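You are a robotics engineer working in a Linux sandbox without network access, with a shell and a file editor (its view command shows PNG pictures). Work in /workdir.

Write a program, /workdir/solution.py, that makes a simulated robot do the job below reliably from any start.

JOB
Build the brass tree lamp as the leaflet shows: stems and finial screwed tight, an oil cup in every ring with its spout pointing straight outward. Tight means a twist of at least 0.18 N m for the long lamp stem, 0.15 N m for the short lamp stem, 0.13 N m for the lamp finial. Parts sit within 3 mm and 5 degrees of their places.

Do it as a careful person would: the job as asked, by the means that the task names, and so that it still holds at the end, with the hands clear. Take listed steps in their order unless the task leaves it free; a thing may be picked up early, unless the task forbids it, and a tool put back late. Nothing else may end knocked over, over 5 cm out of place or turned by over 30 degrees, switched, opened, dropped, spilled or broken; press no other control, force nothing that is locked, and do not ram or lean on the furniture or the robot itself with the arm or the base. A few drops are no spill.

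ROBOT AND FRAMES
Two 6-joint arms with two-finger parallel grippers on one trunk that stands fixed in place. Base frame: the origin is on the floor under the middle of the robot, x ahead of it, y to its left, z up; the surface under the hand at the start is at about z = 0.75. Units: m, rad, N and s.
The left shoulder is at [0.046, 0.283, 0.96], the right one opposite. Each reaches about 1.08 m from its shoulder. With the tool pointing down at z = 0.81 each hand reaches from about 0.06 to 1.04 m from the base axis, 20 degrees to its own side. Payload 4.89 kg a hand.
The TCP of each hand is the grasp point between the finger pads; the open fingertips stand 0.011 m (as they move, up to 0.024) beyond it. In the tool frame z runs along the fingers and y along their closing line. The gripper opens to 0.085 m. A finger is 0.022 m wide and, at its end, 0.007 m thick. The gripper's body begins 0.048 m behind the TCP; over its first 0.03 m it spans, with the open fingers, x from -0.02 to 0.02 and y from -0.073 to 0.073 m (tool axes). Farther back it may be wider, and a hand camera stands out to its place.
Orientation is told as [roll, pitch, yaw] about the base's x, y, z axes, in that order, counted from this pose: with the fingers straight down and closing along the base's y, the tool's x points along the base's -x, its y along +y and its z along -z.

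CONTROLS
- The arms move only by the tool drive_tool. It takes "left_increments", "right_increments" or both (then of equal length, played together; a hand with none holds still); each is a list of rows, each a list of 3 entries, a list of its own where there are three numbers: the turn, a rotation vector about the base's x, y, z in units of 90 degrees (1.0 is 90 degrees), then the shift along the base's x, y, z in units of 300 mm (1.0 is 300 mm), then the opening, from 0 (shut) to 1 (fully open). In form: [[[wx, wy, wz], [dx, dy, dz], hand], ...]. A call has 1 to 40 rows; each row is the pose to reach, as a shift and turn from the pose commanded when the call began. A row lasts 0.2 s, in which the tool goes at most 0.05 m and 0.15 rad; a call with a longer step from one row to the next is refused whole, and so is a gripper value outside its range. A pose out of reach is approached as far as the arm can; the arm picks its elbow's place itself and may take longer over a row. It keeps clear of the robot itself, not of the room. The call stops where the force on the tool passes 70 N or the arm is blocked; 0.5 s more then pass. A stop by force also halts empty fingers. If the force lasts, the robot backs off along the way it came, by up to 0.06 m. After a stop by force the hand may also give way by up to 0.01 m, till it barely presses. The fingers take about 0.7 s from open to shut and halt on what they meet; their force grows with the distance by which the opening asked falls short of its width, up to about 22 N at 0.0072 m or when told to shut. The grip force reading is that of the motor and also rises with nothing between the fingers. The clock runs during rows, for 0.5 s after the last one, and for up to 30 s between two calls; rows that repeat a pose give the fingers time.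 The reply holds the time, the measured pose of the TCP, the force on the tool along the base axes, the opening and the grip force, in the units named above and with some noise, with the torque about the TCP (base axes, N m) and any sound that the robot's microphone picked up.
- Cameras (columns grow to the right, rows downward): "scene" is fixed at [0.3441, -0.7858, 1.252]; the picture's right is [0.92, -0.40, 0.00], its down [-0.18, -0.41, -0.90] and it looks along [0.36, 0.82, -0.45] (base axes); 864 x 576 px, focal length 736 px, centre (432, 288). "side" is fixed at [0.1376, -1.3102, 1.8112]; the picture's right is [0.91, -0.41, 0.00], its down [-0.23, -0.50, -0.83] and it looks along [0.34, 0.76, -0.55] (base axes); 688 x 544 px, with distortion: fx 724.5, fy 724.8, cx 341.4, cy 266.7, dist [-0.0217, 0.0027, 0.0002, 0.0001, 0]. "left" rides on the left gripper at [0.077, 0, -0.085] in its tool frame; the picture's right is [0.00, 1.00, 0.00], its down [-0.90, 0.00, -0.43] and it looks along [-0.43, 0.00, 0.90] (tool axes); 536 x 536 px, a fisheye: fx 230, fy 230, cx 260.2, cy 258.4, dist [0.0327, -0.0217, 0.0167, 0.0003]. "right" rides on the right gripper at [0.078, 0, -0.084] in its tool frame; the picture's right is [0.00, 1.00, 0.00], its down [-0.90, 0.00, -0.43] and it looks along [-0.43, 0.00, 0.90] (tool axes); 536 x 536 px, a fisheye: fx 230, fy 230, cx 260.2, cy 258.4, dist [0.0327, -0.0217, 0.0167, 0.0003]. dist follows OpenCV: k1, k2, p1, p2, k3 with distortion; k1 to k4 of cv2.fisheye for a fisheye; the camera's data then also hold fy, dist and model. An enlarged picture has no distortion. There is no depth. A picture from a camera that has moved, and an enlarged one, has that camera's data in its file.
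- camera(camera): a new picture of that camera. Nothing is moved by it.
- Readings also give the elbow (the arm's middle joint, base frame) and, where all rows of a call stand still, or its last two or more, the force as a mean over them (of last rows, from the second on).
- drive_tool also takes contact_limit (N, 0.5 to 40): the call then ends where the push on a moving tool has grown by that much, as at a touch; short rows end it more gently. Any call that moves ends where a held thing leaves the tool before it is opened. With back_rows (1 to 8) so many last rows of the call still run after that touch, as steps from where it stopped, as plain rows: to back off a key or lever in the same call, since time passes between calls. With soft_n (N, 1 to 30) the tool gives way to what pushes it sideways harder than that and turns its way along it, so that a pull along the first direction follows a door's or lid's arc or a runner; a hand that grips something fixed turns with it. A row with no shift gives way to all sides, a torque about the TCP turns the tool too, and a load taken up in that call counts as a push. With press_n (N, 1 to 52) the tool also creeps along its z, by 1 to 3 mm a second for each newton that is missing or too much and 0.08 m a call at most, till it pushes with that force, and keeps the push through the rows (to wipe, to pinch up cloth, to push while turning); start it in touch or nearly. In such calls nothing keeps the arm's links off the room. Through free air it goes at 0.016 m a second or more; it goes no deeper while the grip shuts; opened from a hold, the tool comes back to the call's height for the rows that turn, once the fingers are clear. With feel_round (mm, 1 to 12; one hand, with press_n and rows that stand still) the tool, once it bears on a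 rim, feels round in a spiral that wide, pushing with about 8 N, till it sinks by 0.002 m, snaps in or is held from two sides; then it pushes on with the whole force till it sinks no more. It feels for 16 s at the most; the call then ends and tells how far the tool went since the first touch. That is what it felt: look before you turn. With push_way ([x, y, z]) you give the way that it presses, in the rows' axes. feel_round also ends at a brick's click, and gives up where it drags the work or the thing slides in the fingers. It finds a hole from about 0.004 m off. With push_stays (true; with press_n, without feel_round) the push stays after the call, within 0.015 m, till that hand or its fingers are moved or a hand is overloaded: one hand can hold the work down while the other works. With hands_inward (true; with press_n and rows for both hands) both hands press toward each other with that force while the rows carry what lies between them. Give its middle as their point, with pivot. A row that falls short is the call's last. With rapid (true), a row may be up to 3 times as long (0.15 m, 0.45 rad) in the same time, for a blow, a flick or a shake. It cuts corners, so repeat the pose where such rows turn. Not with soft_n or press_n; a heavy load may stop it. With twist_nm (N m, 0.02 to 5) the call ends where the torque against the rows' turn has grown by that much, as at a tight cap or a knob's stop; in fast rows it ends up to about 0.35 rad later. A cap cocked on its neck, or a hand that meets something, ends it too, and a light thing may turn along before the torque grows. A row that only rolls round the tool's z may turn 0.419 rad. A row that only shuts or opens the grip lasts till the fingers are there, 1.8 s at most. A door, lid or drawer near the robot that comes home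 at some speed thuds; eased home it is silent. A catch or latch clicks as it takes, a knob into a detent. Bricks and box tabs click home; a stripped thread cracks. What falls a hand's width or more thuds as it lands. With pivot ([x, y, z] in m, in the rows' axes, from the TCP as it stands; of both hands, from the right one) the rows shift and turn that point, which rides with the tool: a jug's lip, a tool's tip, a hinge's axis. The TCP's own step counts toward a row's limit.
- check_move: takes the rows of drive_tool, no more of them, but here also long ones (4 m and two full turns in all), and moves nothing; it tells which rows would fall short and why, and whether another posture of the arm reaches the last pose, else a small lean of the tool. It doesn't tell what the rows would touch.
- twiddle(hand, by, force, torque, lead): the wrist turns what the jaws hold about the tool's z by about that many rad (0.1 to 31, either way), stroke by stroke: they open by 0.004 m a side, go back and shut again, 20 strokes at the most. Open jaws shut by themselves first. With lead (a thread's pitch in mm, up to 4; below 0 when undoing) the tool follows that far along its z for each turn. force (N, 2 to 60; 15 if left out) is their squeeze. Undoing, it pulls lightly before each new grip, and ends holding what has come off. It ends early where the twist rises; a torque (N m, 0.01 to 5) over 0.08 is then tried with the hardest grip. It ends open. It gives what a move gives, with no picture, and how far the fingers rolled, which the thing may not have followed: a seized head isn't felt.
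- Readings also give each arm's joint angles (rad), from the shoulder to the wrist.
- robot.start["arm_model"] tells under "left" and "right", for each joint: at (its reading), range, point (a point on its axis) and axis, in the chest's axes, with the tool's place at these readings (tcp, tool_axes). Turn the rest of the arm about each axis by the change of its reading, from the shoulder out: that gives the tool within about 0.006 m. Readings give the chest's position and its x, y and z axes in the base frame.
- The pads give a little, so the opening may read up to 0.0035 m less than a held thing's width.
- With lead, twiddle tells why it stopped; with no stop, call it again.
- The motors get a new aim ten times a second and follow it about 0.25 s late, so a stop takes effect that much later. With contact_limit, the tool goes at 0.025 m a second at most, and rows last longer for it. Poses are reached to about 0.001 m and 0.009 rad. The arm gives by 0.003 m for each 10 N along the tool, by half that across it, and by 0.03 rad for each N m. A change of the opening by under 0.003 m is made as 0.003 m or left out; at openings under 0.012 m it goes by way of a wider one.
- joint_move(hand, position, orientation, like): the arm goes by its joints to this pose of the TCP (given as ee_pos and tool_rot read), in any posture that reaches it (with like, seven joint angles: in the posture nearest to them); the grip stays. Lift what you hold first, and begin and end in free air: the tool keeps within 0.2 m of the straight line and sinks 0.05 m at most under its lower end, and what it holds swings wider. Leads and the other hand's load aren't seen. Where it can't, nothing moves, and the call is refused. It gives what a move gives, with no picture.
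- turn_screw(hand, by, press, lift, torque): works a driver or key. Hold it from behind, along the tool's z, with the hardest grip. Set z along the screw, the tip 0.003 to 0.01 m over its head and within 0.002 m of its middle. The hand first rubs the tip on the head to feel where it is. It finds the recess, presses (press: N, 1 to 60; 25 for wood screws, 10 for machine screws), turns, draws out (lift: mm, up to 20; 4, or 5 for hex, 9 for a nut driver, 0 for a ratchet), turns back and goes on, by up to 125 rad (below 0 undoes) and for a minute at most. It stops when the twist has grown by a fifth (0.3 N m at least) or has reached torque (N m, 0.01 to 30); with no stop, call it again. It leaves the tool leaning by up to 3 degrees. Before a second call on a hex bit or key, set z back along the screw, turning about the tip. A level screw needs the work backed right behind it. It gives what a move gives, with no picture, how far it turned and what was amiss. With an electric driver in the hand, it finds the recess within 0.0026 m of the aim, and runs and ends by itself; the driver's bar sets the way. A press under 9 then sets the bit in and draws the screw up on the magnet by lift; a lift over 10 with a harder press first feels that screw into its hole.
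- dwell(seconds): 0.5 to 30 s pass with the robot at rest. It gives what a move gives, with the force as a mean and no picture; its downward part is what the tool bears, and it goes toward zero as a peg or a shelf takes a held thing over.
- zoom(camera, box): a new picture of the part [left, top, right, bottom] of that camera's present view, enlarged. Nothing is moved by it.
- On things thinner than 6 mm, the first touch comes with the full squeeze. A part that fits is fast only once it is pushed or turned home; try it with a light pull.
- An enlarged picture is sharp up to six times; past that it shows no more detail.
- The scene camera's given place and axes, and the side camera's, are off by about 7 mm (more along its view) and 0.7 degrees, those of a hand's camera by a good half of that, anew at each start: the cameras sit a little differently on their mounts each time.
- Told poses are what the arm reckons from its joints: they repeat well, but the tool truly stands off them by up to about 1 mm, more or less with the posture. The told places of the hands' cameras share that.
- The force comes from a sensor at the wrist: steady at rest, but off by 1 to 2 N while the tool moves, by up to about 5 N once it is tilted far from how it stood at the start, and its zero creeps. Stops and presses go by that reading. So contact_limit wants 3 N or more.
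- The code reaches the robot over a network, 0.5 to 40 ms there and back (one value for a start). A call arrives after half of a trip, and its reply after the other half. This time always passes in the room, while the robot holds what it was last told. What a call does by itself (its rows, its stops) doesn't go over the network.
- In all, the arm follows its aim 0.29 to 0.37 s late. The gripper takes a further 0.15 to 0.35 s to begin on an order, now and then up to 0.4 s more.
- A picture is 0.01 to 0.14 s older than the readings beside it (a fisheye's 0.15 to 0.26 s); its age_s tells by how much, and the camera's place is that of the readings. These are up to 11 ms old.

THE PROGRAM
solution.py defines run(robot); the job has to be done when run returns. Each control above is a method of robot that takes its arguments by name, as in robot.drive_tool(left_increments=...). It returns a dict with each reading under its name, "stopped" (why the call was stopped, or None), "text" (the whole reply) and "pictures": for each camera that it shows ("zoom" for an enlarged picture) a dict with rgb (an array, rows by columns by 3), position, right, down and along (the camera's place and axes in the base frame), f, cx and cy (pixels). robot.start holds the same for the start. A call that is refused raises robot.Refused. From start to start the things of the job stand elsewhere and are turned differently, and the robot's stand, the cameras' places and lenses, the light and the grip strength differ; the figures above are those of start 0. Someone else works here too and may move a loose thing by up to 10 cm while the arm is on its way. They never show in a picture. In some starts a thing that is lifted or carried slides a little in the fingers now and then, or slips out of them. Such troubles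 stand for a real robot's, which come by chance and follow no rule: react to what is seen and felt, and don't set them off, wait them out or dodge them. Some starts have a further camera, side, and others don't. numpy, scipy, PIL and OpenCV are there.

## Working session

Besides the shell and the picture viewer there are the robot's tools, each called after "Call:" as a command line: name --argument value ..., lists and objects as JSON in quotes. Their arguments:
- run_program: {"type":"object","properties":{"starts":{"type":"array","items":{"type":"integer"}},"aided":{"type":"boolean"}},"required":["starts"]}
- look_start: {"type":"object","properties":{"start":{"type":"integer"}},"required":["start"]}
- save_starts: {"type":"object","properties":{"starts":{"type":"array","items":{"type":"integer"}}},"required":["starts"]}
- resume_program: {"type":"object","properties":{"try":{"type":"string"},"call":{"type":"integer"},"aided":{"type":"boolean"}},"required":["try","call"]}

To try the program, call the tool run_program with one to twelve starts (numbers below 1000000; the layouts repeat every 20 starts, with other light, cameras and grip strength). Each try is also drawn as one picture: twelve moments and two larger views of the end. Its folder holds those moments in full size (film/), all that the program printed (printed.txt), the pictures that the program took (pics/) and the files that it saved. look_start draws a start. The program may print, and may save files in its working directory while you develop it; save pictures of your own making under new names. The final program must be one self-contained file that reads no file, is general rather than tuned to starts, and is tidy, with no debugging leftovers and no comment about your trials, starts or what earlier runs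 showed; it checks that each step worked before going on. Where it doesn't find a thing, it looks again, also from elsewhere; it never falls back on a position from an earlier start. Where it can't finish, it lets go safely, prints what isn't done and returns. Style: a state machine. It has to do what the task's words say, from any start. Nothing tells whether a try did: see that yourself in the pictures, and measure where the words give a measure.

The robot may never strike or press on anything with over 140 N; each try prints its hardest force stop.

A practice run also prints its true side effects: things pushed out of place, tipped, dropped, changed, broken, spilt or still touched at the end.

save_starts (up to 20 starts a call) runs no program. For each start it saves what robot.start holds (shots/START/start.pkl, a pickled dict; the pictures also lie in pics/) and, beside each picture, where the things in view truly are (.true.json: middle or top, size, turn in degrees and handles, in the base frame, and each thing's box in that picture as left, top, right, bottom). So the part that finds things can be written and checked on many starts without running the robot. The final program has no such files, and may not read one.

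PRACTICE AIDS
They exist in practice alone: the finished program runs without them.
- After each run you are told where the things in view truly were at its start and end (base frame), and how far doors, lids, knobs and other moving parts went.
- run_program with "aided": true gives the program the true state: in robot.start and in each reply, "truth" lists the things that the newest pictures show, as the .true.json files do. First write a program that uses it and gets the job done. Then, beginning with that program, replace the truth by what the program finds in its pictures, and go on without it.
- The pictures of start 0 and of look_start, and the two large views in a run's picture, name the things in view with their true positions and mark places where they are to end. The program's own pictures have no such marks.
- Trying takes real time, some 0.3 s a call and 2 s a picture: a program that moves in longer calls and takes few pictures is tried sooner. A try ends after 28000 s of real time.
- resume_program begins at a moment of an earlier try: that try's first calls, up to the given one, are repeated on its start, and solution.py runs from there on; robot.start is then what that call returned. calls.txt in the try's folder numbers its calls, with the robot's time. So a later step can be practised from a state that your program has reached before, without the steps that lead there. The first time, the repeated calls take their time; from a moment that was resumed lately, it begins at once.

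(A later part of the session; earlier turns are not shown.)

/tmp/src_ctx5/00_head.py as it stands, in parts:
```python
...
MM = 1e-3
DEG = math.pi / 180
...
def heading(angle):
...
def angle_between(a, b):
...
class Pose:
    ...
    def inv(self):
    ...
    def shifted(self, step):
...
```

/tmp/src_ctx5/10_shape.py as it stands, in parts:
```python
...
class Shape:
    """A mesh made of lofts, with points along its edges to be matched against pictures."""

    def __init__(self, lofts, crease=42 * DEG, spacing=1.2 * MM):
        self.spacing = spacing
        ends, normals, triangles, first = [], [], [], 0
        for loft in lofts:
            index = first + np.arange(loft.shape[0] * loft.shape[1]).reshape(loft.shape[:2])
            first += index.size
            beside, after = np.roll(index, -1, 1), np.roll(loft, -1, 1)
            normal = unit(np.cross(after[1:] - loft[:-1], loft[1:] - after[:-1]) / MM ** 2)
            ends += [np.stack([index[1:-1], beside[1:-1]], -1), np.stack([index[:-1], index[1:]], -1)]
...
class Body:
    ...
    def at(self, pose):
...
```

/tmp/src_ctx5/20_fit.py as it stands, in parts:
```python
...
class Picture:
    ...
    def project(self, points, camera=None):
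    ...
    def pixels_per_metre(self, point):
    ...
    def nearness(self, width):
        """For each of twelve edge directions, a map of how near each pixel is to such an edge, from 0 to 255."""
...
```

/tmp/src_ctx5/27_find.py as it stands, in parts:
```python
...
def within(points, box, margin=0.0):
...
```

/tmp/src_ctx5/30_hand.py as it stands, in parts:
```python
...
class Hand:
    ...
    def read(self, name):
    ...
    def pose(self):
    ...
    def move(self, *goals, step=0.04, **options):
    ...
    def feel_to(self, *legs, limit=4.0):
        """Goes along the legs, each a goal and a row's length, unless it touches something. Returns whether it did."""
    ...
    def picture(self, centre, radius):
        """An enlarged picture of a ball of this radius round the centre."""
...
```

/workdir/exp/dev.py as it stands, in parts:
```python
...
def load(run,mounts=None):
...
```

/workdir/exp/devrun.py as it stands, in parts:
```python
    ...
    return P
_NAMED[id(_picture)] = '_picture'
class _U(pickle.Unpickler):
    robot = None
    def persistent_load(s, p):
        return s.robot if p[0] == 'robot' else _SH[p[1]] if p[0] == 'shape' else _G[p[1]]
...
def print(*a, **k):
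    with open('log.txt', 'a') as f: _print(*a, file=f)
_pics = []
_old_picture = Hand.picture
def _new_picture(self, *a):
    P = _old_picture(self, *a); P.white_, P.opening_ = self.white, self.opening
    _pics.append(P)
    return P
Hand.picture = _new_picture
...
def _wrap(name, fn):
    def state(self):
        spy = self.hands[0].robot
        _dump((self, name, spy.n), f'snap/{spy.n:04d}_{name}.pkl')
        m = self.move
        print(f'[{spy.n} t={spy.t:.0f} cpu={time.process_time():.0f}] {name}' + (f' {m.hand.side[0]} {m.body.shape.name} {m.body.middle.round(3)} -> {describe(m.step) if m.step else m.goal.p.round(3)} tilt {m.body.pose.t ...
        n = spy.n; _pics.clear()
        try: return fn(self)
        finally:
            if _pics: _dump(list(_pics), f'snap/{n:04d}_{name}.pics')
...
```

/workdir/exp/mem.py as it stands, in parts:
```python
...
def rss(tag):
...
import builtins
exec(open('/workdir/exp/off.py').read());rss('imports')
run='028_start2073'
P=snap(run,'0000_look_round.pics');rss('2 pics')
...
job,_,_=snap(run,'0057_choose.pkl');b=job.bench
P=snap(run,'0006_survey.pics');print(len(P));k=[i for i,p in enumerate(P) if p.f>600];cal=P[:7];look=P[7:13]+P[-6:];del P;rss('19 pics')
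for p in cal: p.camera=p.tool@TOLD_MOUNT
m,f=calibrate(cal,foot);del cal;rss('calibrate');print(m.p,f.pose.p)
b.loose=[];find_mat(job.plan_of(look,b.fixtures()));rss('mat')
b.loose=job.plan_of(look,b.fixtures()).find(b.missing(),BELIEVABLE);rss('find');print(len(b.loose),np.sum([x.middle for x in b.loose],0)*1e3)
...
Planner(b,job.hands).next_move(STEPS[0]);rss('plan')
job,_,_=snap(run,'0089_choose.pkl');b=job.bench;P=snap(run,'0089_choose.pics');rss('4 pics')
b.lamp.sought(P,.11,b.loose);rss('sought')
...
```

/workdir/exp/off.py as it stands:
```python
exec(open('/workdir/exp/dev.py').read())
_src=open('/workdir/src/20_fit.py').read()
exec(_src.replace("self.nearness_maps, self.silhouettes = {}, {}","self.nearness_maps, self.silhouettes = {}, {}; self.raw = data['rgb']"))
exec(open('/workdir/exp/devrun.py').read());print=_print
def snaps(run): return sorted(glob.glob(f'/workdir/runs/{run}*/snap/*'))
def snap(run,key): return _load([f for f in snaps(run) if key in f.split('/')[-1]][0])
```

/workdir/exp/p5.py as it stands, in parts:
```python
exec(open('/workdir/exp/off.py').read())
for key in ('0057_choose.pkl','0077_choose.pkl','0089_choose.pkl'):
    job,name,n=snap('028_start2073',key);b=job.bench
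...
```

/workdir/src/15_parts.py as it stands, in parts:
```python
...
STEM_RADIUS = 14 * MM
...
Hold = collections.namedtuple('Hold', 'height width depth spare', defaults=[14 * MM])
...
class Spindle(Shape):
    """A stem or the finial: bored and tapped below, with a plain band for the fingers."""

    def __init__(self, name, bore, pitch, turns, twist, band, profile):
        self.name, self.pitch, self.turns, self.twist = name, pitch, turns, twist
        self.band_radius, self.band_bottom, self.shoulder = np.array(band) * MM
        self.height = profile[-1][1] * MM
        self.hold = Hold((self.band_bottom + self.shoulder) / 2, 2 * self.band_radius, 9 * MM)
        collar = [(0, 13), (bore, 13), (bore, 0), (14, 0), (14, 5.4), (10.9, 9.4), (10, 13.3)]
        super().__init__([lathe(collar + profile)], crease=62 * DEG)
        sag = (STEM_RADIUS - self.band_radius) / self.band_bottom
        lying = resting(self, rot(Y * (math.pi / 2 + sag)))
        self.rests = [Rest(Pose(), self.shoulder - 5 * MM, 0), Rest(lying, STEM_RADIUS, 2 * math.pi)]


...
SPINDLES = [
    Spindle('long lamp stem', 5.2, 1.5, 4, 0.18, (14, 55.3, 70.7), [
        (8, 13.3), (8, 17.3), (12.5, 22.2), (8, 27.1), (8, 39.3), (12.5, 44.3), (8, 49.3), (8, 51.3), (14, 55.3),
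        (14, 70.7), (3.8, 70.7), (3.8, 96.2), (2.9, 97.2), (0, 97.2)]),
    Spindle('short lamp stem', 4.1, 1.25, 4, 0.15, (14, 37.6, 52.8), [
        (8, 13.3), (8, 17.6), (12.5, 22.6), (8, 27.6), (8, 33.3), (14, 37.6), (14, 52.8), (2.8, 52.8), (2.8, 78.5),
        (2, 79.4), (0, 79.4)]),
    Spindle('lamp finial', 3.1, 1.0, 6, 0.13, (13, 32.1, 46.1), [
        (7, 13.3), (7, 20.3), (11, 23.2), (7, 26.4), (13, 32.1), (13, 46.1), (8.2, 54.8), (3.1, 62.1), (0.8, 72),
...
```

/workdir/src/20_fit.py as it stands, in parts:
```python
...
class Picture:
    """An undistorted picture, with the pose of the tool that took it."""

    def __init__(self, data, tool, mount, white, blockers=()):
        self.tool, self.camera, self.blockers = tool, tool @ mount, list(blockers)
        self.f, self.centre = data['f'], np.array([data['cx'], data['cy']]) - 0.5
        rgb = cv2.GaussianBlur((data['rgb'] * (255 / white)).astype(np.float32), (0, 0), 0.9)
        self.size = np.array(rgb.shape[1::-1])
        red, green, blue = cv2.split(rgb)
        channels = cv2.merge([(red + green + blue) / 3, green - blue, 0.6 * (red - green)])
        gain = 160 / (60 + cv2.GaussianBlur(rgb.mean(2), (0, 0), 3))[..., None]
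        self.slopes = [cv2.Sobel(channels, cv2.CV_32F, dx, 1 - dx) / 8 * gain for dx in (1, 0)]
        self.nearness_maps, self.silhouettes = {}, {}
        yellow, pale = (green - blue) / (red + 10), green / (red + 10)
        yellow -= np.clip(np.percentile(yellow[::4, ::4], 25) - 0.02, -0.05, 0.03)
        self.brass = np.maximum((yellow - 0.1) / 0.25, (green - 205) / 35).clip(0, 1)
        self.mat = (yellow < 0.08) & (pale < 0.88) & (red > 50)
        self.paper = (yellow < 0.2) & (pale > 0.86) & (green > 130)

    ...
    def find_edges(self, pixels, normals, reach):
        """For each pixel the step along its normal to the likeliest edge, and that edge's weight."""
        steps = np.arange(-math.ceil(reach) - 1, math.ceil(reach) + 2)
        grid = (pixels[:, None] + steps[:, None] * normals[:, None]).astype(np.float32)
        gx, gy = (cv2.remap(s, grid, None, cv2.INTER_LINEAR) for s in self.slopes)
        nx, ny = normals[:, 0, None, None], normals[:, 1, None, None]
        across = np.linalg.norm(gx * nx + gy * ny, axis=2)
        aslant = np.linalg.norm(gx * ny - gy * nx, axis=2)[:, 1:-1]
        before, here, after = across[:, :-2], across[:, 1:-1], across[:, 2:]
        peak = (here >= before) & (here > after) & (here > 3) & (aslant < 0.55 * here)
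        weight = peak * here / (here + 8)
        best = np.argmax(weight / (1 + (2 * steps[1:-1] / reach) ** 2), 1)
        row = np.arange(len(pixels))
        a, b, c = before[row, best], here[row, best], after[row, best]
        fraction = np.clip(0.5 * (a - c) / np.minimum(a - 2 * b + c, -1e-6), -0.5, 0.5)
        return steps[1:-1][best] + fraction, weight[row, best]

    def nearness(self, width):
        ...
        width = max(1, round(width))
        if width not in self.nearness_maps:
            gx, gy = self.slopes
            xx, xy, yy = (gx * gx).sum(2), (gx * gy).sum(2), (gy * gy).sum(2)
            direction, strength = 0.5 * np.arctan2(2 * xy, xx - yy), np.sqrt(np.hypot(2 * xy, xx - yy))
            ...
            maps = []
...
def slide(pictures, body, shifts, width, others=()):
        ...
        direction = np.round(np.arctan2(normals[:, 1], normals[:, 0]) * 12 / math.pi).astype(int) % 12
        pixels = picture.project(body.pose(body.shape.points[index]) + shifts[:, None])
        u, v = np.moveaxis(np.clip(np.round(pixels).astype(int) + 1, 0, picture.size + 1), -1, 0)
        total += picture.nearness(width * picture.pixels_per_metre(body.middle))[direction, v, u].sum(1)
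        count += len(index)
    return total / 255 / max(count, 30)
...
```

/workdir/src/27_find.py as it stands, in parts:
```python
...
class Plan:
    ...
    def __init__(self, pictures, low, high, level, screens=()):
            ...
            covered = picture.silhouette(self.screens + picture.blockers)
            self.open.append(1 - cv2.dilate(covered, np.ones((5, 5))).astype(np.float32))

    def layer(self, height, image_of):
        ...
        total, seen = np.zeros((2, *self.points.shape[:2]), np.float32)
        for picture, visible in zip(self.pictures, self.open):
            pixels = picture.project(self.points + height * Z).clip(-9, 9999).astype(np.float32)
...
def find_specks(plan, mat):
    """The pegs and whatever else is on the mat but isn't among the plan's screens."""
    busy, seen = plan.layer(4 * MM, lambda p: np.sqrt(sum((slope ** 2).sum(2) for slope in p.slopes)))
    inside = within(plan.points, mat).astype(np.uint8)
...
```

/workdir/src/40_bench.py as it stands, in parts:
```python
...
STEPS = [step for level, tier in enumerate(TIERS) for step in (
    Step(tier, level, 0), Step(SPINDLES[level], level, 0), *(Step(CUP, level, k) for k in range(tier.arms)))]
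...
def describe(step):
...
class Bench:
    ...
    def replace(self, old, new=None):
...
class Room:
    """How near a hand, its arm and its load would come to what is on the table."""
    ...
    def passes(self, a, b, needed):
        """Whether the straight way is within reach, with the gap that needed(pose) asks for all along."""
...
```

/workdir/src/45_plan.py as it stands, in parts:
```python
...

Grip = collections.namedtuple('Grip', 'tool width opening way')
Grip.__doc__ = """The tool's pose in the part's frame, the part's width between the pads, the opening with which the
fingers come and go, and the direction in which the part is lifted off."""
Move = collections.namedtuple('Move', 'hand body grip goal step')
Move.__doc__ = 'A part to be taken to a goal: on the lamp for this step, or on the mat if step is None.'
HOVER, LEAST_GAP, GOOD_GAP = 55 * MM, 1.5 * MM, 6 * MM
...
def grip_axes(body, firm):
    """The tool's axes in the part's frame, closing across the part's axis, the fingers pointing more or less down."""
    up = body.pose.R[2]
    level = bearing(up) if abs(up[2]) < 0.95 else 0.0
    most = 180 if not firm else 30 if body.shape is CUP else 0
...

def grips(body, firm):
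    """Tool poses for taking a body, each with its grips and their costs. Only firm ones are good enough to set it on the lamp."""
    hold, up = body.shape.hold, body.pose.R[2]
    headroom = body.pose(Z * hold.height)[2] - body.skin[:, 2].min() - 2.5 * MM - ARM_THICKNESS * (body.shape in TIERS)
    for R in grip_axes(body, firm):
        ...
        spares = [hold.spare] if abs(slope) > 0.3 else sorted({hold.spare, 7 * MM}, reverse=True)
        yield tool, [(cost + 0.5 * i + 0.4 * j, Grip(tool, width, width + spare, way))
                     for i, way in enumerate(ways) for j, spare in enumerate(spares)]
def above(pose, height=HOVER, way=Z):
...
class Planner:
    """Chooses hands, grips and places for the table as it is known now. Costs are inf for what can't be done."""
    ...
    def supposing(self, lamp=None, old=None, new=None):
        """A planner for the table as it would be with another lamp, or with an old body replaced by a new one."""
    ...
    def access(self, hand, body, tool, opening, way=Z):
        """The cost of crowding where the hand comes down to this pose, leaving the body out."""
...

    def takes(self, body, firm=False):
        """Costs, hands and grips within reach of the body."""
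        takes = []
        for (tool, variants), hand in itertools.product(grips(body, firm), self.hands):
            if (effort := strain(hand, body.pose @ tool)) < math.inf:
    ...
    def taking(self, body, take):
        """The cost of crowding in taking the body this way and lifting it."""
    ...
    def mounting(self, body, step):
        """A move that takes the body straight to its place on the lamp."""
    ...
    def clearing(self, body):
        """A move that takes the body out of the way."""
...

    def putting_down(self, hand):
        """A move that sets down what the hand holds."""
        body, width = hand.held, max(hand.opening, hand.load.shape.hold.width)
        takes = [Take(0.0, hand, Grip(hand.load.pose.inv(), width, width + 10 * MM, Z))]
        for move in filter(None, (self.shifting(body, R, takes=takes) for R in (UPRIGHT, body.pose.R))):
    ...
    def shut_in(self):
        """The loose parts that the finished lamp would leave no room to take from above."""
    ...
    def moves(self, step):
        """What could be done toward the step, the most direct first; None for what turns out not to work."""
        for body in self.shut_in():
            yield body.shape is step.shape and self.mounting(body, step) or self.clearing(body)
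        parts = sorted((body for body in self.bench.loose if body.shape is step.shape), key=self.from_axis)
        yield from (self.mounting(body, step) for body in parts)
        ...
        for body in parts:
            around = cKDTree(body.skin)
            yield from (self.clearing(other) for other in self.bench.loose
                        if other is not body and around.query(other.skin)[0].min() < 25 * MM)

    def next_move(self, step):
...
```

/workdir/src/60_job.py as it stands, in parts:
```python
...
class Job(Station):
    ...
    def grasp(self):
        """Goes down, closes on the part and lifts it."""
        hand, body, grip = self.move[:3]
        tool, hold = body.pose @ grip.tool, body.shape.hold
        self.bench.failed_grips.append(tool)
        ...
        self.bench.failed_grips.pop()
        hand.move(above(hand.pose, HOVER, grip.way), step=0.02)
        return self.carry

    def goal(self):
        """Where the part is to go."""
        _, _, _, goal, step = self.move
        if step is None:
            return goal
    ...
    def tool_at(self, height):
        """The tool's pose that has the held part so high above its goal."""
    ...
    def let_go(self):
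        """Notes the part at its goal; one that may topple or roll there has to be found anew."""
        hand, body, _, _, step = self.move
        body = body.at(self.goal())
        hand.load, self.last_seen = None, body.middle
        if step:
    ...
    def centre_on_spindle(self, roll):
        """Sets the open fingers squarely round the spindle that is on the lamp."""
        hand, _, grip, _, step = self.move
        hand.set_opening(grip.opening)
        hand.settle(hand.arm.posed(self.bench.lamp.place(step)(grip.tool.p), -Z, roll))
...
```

View /workdir/v/a.png

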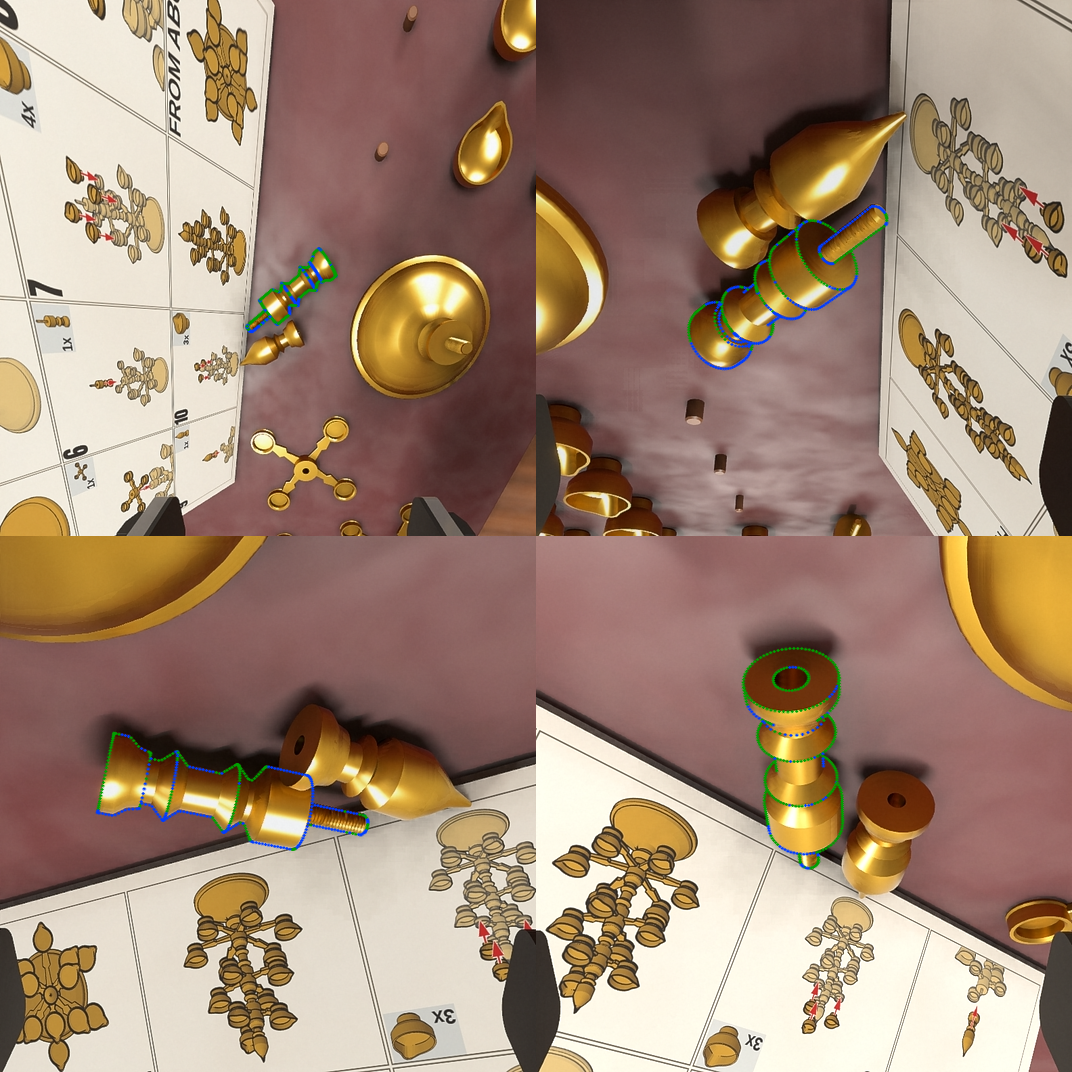

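```bash
cd /workdir && python3 - <<'E'
def edit(p,*pairs):
    s=open(p).read()
    for a,b in pairs:
        assert s.count(a)==1,(p,a,s.count(a))
        s=s.replace(a,b)
    open(p,'w').write(s)
edit('src/10_shape.py',('''matched against pictures."""
''','''matched against pictures."""
    end_holds = ()
'''))
edit('src/15_parts.py',
('''with a plain band for the fingers."""

    def __init__(self, name, bore, pitch, turns, twist, band, profile):''','''with a plain band for the fingers.

    Its collar and its stud are good enough to drag it by.
    """

    def __init__(self, name, bore, stud, pitch, turns, twist, band, profile):'''),
('''2 * self.band_radius, 9 * MM)
''','''2 * self.band_radius, 9 * MM)
        self.end_holds = [Hold(3 * MM, 2 * STEM_RADIUS, 4 * MM)]
        if stud:
            self.end_holds.append(Hold(self.height - 9 * MM, 2 * stud * MM, 4 * MM))
'''),
("'long lamp stem', 5.2, 1.5","'long lamp stem', 5.2, 3.8, 1.5"),
("'short lamp stem', 4.1, 1.25","'short lamp stem', 4.1, 2.8, 1.25"),
("'lamp finial', 3.1, 1.0","'lamp finial', 3.1, None, 1.0"))
edit('src/20_fit.py',
('''that took it."""
''','''that took it."""
    SLOPE_STEP = np.float32(1 / 64)  # slopes are kept as short integers, to save memory
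'''),
("self.slopes = [cv2.Sobel(channels, cv2.CV_32F, dx, 1 - dx) / 8 * gain for dx in (1, 0)]",
 "self.slopes = np.int16([cv2.Sobel(channels, cv2.CV_32F, dx, 1 - dx) / 8 * gain / self.SLOPE_STEP for dx in (1, 0)])"),
("cv2.remap(s, grid, None, cv2.INTER_LINEAR) for s in self.slopes","cv2.remap(s, grid, None, cv2.INTER_LINEAR) * self.SLOPE_STEP for s in self.slopes"),
("gx, gy = self.slopes\n","gx, gy = self.slopes * self.SLOPE_STEP\n"),
('''        pixels = picture.project(body.pose(body.shape.points[index]) + shifts[:, None])
        u, v = np.moveaxis(np.clip(np.round(pixels).astype(int) + 1, 0, picture.size + 1), -1, 0)
        total += picture.nearness(width * picture.pixels_per_metre(body.middle))[direction, v, u].sum(1)
''','''        points, nearness = body.pose(body.shape.points[index]), picture.nearness(width * picture.pixels_per_metre(body.middle))
        for batch in (slice(k, k + 300) for k in range(0, len(shifts), 300)):
            pixels = np.round(picture.project(points + shifts[batch, None])).astype(int)
            u, v = np.moveaxis(np.clip(pixels + 1, 0, picture.size + 1), -1, 0)
            total[batch] += nearness[direction, v, u].sum(1)
'''))
edit('src/27_find.py',("np.sqrt(sum((slope ** 2).sum(2) for slope in p.slopes))","np.sqrt(((p.slopes * p.SLOPE_STEP) ** 2).sum((0, 3)))"),
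("self.open.append(1 - cv2.dilate(covered, np.ones((5, 5))).astype(np.float32))","self.open.append(1 - cv2.dilate(covered, np.ones((5, 5))))"),
("zip(self.pictures, self.open):","zip(self.pictures, map(np.float32, self.open)):"))
edit('src/45_plan.py',
("""'tool width opening way')
Grip.__doc__ = \"\"\"The tool's pose in the part's frame, the part's width between the pads, the opening with which the
fingers come and go, and the direction in which the part is lifted off.\"\"\"
Move = collections.namedtuple('Move', 'hand body grip goal step')
Move.__doc__ = 'A part to be taken to a goal: on the lamp for this step, or on the mat if step is None.'""",
"""'hold tool width opening way')
Grip.__doc__ = \"\"\"A hold, the tool's pose in the part's frame, the part's width between the pads, the opening with which
the fingers come and go, and the direction in which the part is lifted off.\"\"\"
Move = collections.namedtuple('Move', 'hand body grip goal step dragged', defaults=[False])
Move.__doc__ = 'A part to be carried or dragged to a goal: on the lamp for this step, or on the mat if step is None.'"""),
("def grips(body, firm):","def grips(body, hold, firm):"),
("    hold, up = body.shape.hold, body.pose.R[2]\n","    up = body.pose.R[2]\n"),
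("Grip(tool, width, width + spare, way)","Grip(hold, tool, width, width + spare, way)"),
("def takes(self, body, firm=False):","def takes(self, body, firm=False, hold=None):"),
("itertools.product(grips(body, firm), self.hands)","itertools.product(grips(body, hold or body.shape.hold, firm), self.hands)"),
("Grip(hand.load.pose.inv(), width","Grip(body.shape.hold, hand.load.pose.inv(), width"),
('''    def putting_down(self, hand):''','''    def can_take(self, body):
        return any(self.taking(body, take) < math.inf for take in self.takes(body))

    def pulls(self, body):
        """Straight shifts over the mat that take the body clear of its neighbours, those to the most room first."""
        cloud, skin, pulls = self.bench.cloud(body), body.skin[::3], []
        for reach, way in itertools.product((0.04, 0.08), np.arange(0, 360, 30) * DEG):
            along = np.arange(0, reach + 1 * MM, 4 * MM)
            points = skin + np.outer(along, heading(way))[:, None]
            gaps = cloud.query(points, distance_upper_bound=0.03)[0].min(1).clip(0, 0.03)
            on_mat = within(points[-1], self.bench.mat).all() and skin[:, 2].min() > self.bench.level - 4 * MM
            if on_mat and (gaps > np.minimum(gaps[0] - 1 * MM + 0.15 * along, 3 * MM)).all():
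                pulls.append((0.1 * reach - gaps[-1], reach * heading(way)))
        return [shift for _, shift in sorted(pulls, key=lambda pull: pull[0])]

    def dragging(self, body):
        """A move that pulls a hemmed-in body over the mat, to where it can be taken."""
        def reaching(planner, pose, take):
            return planner.access(take.hand, None, pose @ take.grip.tool, take.grip.opening, take.grip.way)

        if self.can_take(body):
            return None
        rated = [(take.cost + reaching(self, body.pose, take), take)
                 for hold in (body.shape.hold, *body.shape.end_holds) for take in self.takes(body, False, hold)]
        takes = [take for cost, take in sorted(rated, key=lambda pair: pair[0]) if cost < math.inf]
        for shift in self.pulls(body) if takes else ():
            moved = body.at(body.pose.shifted(shift))
            later = self.supposing(old=body, new=moved)
            for take in takes if later.can_take(moved) else ():
                room, tool = Room(self.bench, take.hand.arm, take.grip.opening, without=body), body.pose @ take.grip.tool
                if room.passes(tool, tool.shifted(shift), lambda pose: LEAST_GAP) and reaching(later, moved.pose, take) < math.inf:
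                    return Move(take.hand, body, take.grip, moved.pose, None, dragged=True)
        return None

    def freeing(self, body):
        """Moves that make room to take the body; None for those that turn out not to work."""
        around = cKDTree(body.skin)
        neighbours = [other for other in self.bench.loose if other is not body and around.query(other.skin)[0].min() < 25 * MM]
        yield from map(self.clearing, neighbours)
        yield from map(self.dragging, [body, *neighbours])

    def putting_down(self, hand):'''),
('''        for body in self.shut_in():
            yield body.shape is step.shape and self.mounting(body, step) or self.clearing(body)
''','''        shut_in = self.shut_in()
        for body in shut_in:
            yield body.shape is step.shape and self.mounting(body, step) or self.clearing(body)
        for body in shut_in:
            yield from self.freeing(body)
'''),
('''            around = cKDTree(body.skin)
            yield from (self.clearing(other) for other in self.bench.loose
                        if other is not body and around.query(other.skin)[0].min() < 25 * MM)
''','''            yield from self.freeing(body)
'''))
edit('src/60_job.py',
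('"""Goes down, closes on the part and lifts it."""','"""Goes down and closes on the part."""'),
("tool, hold = body.pose @ grip.tool, body.shape.hold","tool, hold = body.pose @ grip.tool, grip.hold"),
('''        hand.move(above(hand.pose, HOVER, grip.way), step=0.02)
        return self.carry
''','''        return self.drag if self.move.dragged else self.lift

    def drag(self):
        """Pulls the part over the mat to its goal, or till it meets something."""
        self.load_in_doubt = self.move.hand.feel_to((self.tool_at(1 * MM), 3 * MM), limit=8.0)
        return self.release

    def lift(self):
        """Lifts the part off."""
        self.move.hand.move(above(self.move.hand.pose, HOVER, self.move.grip.way), step=0.02)
        return self.carry
'''),
("        _, _, _, goal, step = self.move\n","        goal, step = self.move.goal, self.move.step\n"),
("        hand, body, _, _, step = self.move\n        body = body.at(self.goal())\n","        hand, body, step = self.move.hand, self.move.body.at(self.goal()), self.move.step\n"))
s=open('src/60_job.py').read().replace("hand, _, grip, _, step = self.move\n","hand, grip, step = self.move.hand, self.move.grip, self.move.step\n");open('src/60_job.py','w').write(s)
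edit('exp/devrun.py',("    _pics.append(P)\n","    _pics.append(_Lite((_picture, (dict(rgb=P.raw, f=P.f, cx=P.centre[0] + .5, cy=P.centre[1] + .5), P.tool, P.tool.inv() @ P.camera, P.white_, P.opening_))))\n"),
("_pics = []\n","_pics = []\nclass _Lite:\n    def __init__(s, r): s.r = r\n    def __reduce__(s): return s.r\n"),
("_NAMED[id(_picture)] = '_picture'\n","_NAMED[id(_picture)] = '_picture'\n_new = Grip.__new__\nGrip.__new__ = lambda cls, *a: _new(cls, *([None] * (5 - len(a))), *a)\n"),
("w {m.grip.width / MM:.0f}'","w {m.grip.width / MM:.0f}{\" DRAG\" * m.dragged}'"))
edit('exp/mem.py',("P=snap(run,'0006_survey.pics');print(len(P));k=[i for i,p in enumerate(P) if p.f>600];cal=P[:7];look=P[7:13]+P[-6:];del P;rss('19 pics')",
"_pc=_picture;_picture=lambda *a:a;P=snap(run,'0006_survey.pics');_picture=_pc;cal=[_pc(*a) for a in P[:7]];look=[_pc(*a) for a in P[7:13]];rest=P[-6:];del P;rss('13 pics')"),
("b.loose=[];find_mat","look+=[_pc(*a) for a in rest];b.loose=[];find_mat"))
E
python3 exp/mem.py; cat > exp/p6.py <<'E'
exec(open('/workdir/exp/off.py').read())
for key in ('0077_choose.pkl','0089_choose.pkl'):
    job,name,n=snap('028_start2073',key);b=job.bench;print(key)
    for it in range(6):
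        step=next(s for s in STEPS if s not in b.lamp);t=time.time();m=Planner(b,job.hands).next_move(step)
        if not m: print('FAIL');break
        print(' ',m.body.shape.name,m.hand.side,'DRAG'*m.dragged,m.step and describe(m.step),m.body.middle,'->',m.body.at(m.goal).middle,'tilt %.0f hold %.0f lean %.0f'%(m.goal.tilt/DEG,m.grip.hold.height/MM,angle_between((m.body.pose@m.grip.tool).axis,-Z)/DEG),'%.0fs'%(time.time()-t))
        b.replace(m.body)
        if m.step: b.lamp[m.step]=m.body.at(m.goal)
        else: b.replace(None,m.body.at(m.goal))
E
python3 exp/p6.py
```

```text
imports                now  102 MB  peak  102 MB cpu 0.6
2 pics                 now  139 MB  peak  139 MB cpu 0.7
leaflet                now  141 MB  peak  200 MB cpu 3.1
[0.912 0.04  0.75 ]
mat foot               now  160 MB  peak  160 MB cpu 3.2
13 pics                now  222 MB  peak  222 MB cpu 3.4
calibrate              now  260 MB  peak  260 MB cpu 8.1
[ 0.079  0.002 -0.092] [0.721 0.036 0.76 ]
mat                    now  260 MB  peak  260 MB cpu 8.4
find                   now  300 MB  peak  342 MB cpu 28.8
19 [13533.884 -2236.745 14675.791]
bare                   now  300 MB  peak  300 MB cpu 29.3
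plan                   now  302 MB  peak  302 MB cpu 50.1
4 pics                 now  302 MB  peak  302 MB cpu 50.1
    lamp: shift [ 0.55  0.33 -0.16] yaws [-0.] agr [0.63 0.71]
sought                 now  303 MB  peak  303 MB cpu 56.8
    stray: seeds 306 views 4 ('long lamp stem', array([0.865, 0.023, 0.773]), 'tilt 90 agr 0.76 like 0.92') 2s
stray                  now  298 MB  peak  337 MB cpu 59.8
0077_choose.pkl
  long lamp stem right DRAG None [0.865 0.023 0.774] -> [ 0.845 -0.012  0.774] tilt 90 hold 3 lean 30 29s
  long lamp stem left  None [ 0.845 -0.012  0.774] -> [0.618 0.196 0.809] tilt 0 hold 63 lean 33 5s
  large lamp tier left  large lamp tier [0.652 0.355 0.768] -> [0.721 0.036 0.843] tilt 0 hold 11 lean 0 2s
  long lamp stem left  long lamp stem [0.618 0.196 0.809] -> [0.721 0.036 0.9  ] tilt 0 hold 63 lean 0 2s
  oil cup right  oil cup 1 of the large lamp tier [ 0.725 -0.109  0.773] -> [0.814 0.036 0.851] tilt 0 hold 21 lean 0 2s
  oil cup left  oil cup 2 of the large lamp tier [ 0.65  -0.108  0.773] -> [0.768 0.116 0.851] tilt 0 hold 21 lean 0 2s
0089_choose.pkl
FAIL
```

```bash
cd /workdir && wc -l src/*.py && ls exp runs | head -80 && cat build.sh
```

```text
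   101 src/00_head.py
    89 src/10_shape.py
   118 src/15_parts.py
   255 src/20_fit.py
    33 src/25_calibrate.py
   201 src/27_find.py
    82 src/28_stray.py
   224 src/30_hand.py
   238 src/40_bench.py
   284 src/45_plan.py
   191 src/50_look.py
   363 src/60_job.py
  2179 total
exp:
base0.py
bench_1.pkl
bench_10.pkl
bench_13.pkl
bench_18.pkl
bench_4.pkl
bench_8.pkl
c1.py
c2.py
collect.py
d1.py
d2.py
d3.py
d4.py
dev.py
devrun.py
f1.py
f2.py
f3.py
f4.py
f5.py
hook_drop.py
l1.py
l2.py
left5.pkl
log5.pkl
log6.pkl
m1.py
m2.py
m3.py
m4.py
m5.py
m6.py
mem.py
mounts.pkl
off.py
p1.py
p2.py
p3.py
p4.py
p5.py
p6.py
r1.py
r1b.py
r2.py
r3.py
r4.py
rect.py
resume.txt
right5.pkl
sm.sh
t1.py
zp.py

runs:
002_start0
003_start0
004_start1
005_start0
006_start0
007_start0
009_start1
009_start10
009_start13
009_start18
009_start4
009_start8
010_start1
011_start1
012_start1
013_start1
014_start1
015_start1
016_start0
016_start2
016_start3
016_start5
017_start2
018_start3
#!/bin/bash
# usage: build.sh [extra files appended for development]
cd /workdir
cat src/*.py "$@" > solution.py
if [ $# -gt 0 ]; then sed -i 's/^        self.nearness_maps, self.silhouettes = {}, {}$/&; self.raw = data["rgb"]/' solution.py; fi
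python3 -m py_compile solution.py
```

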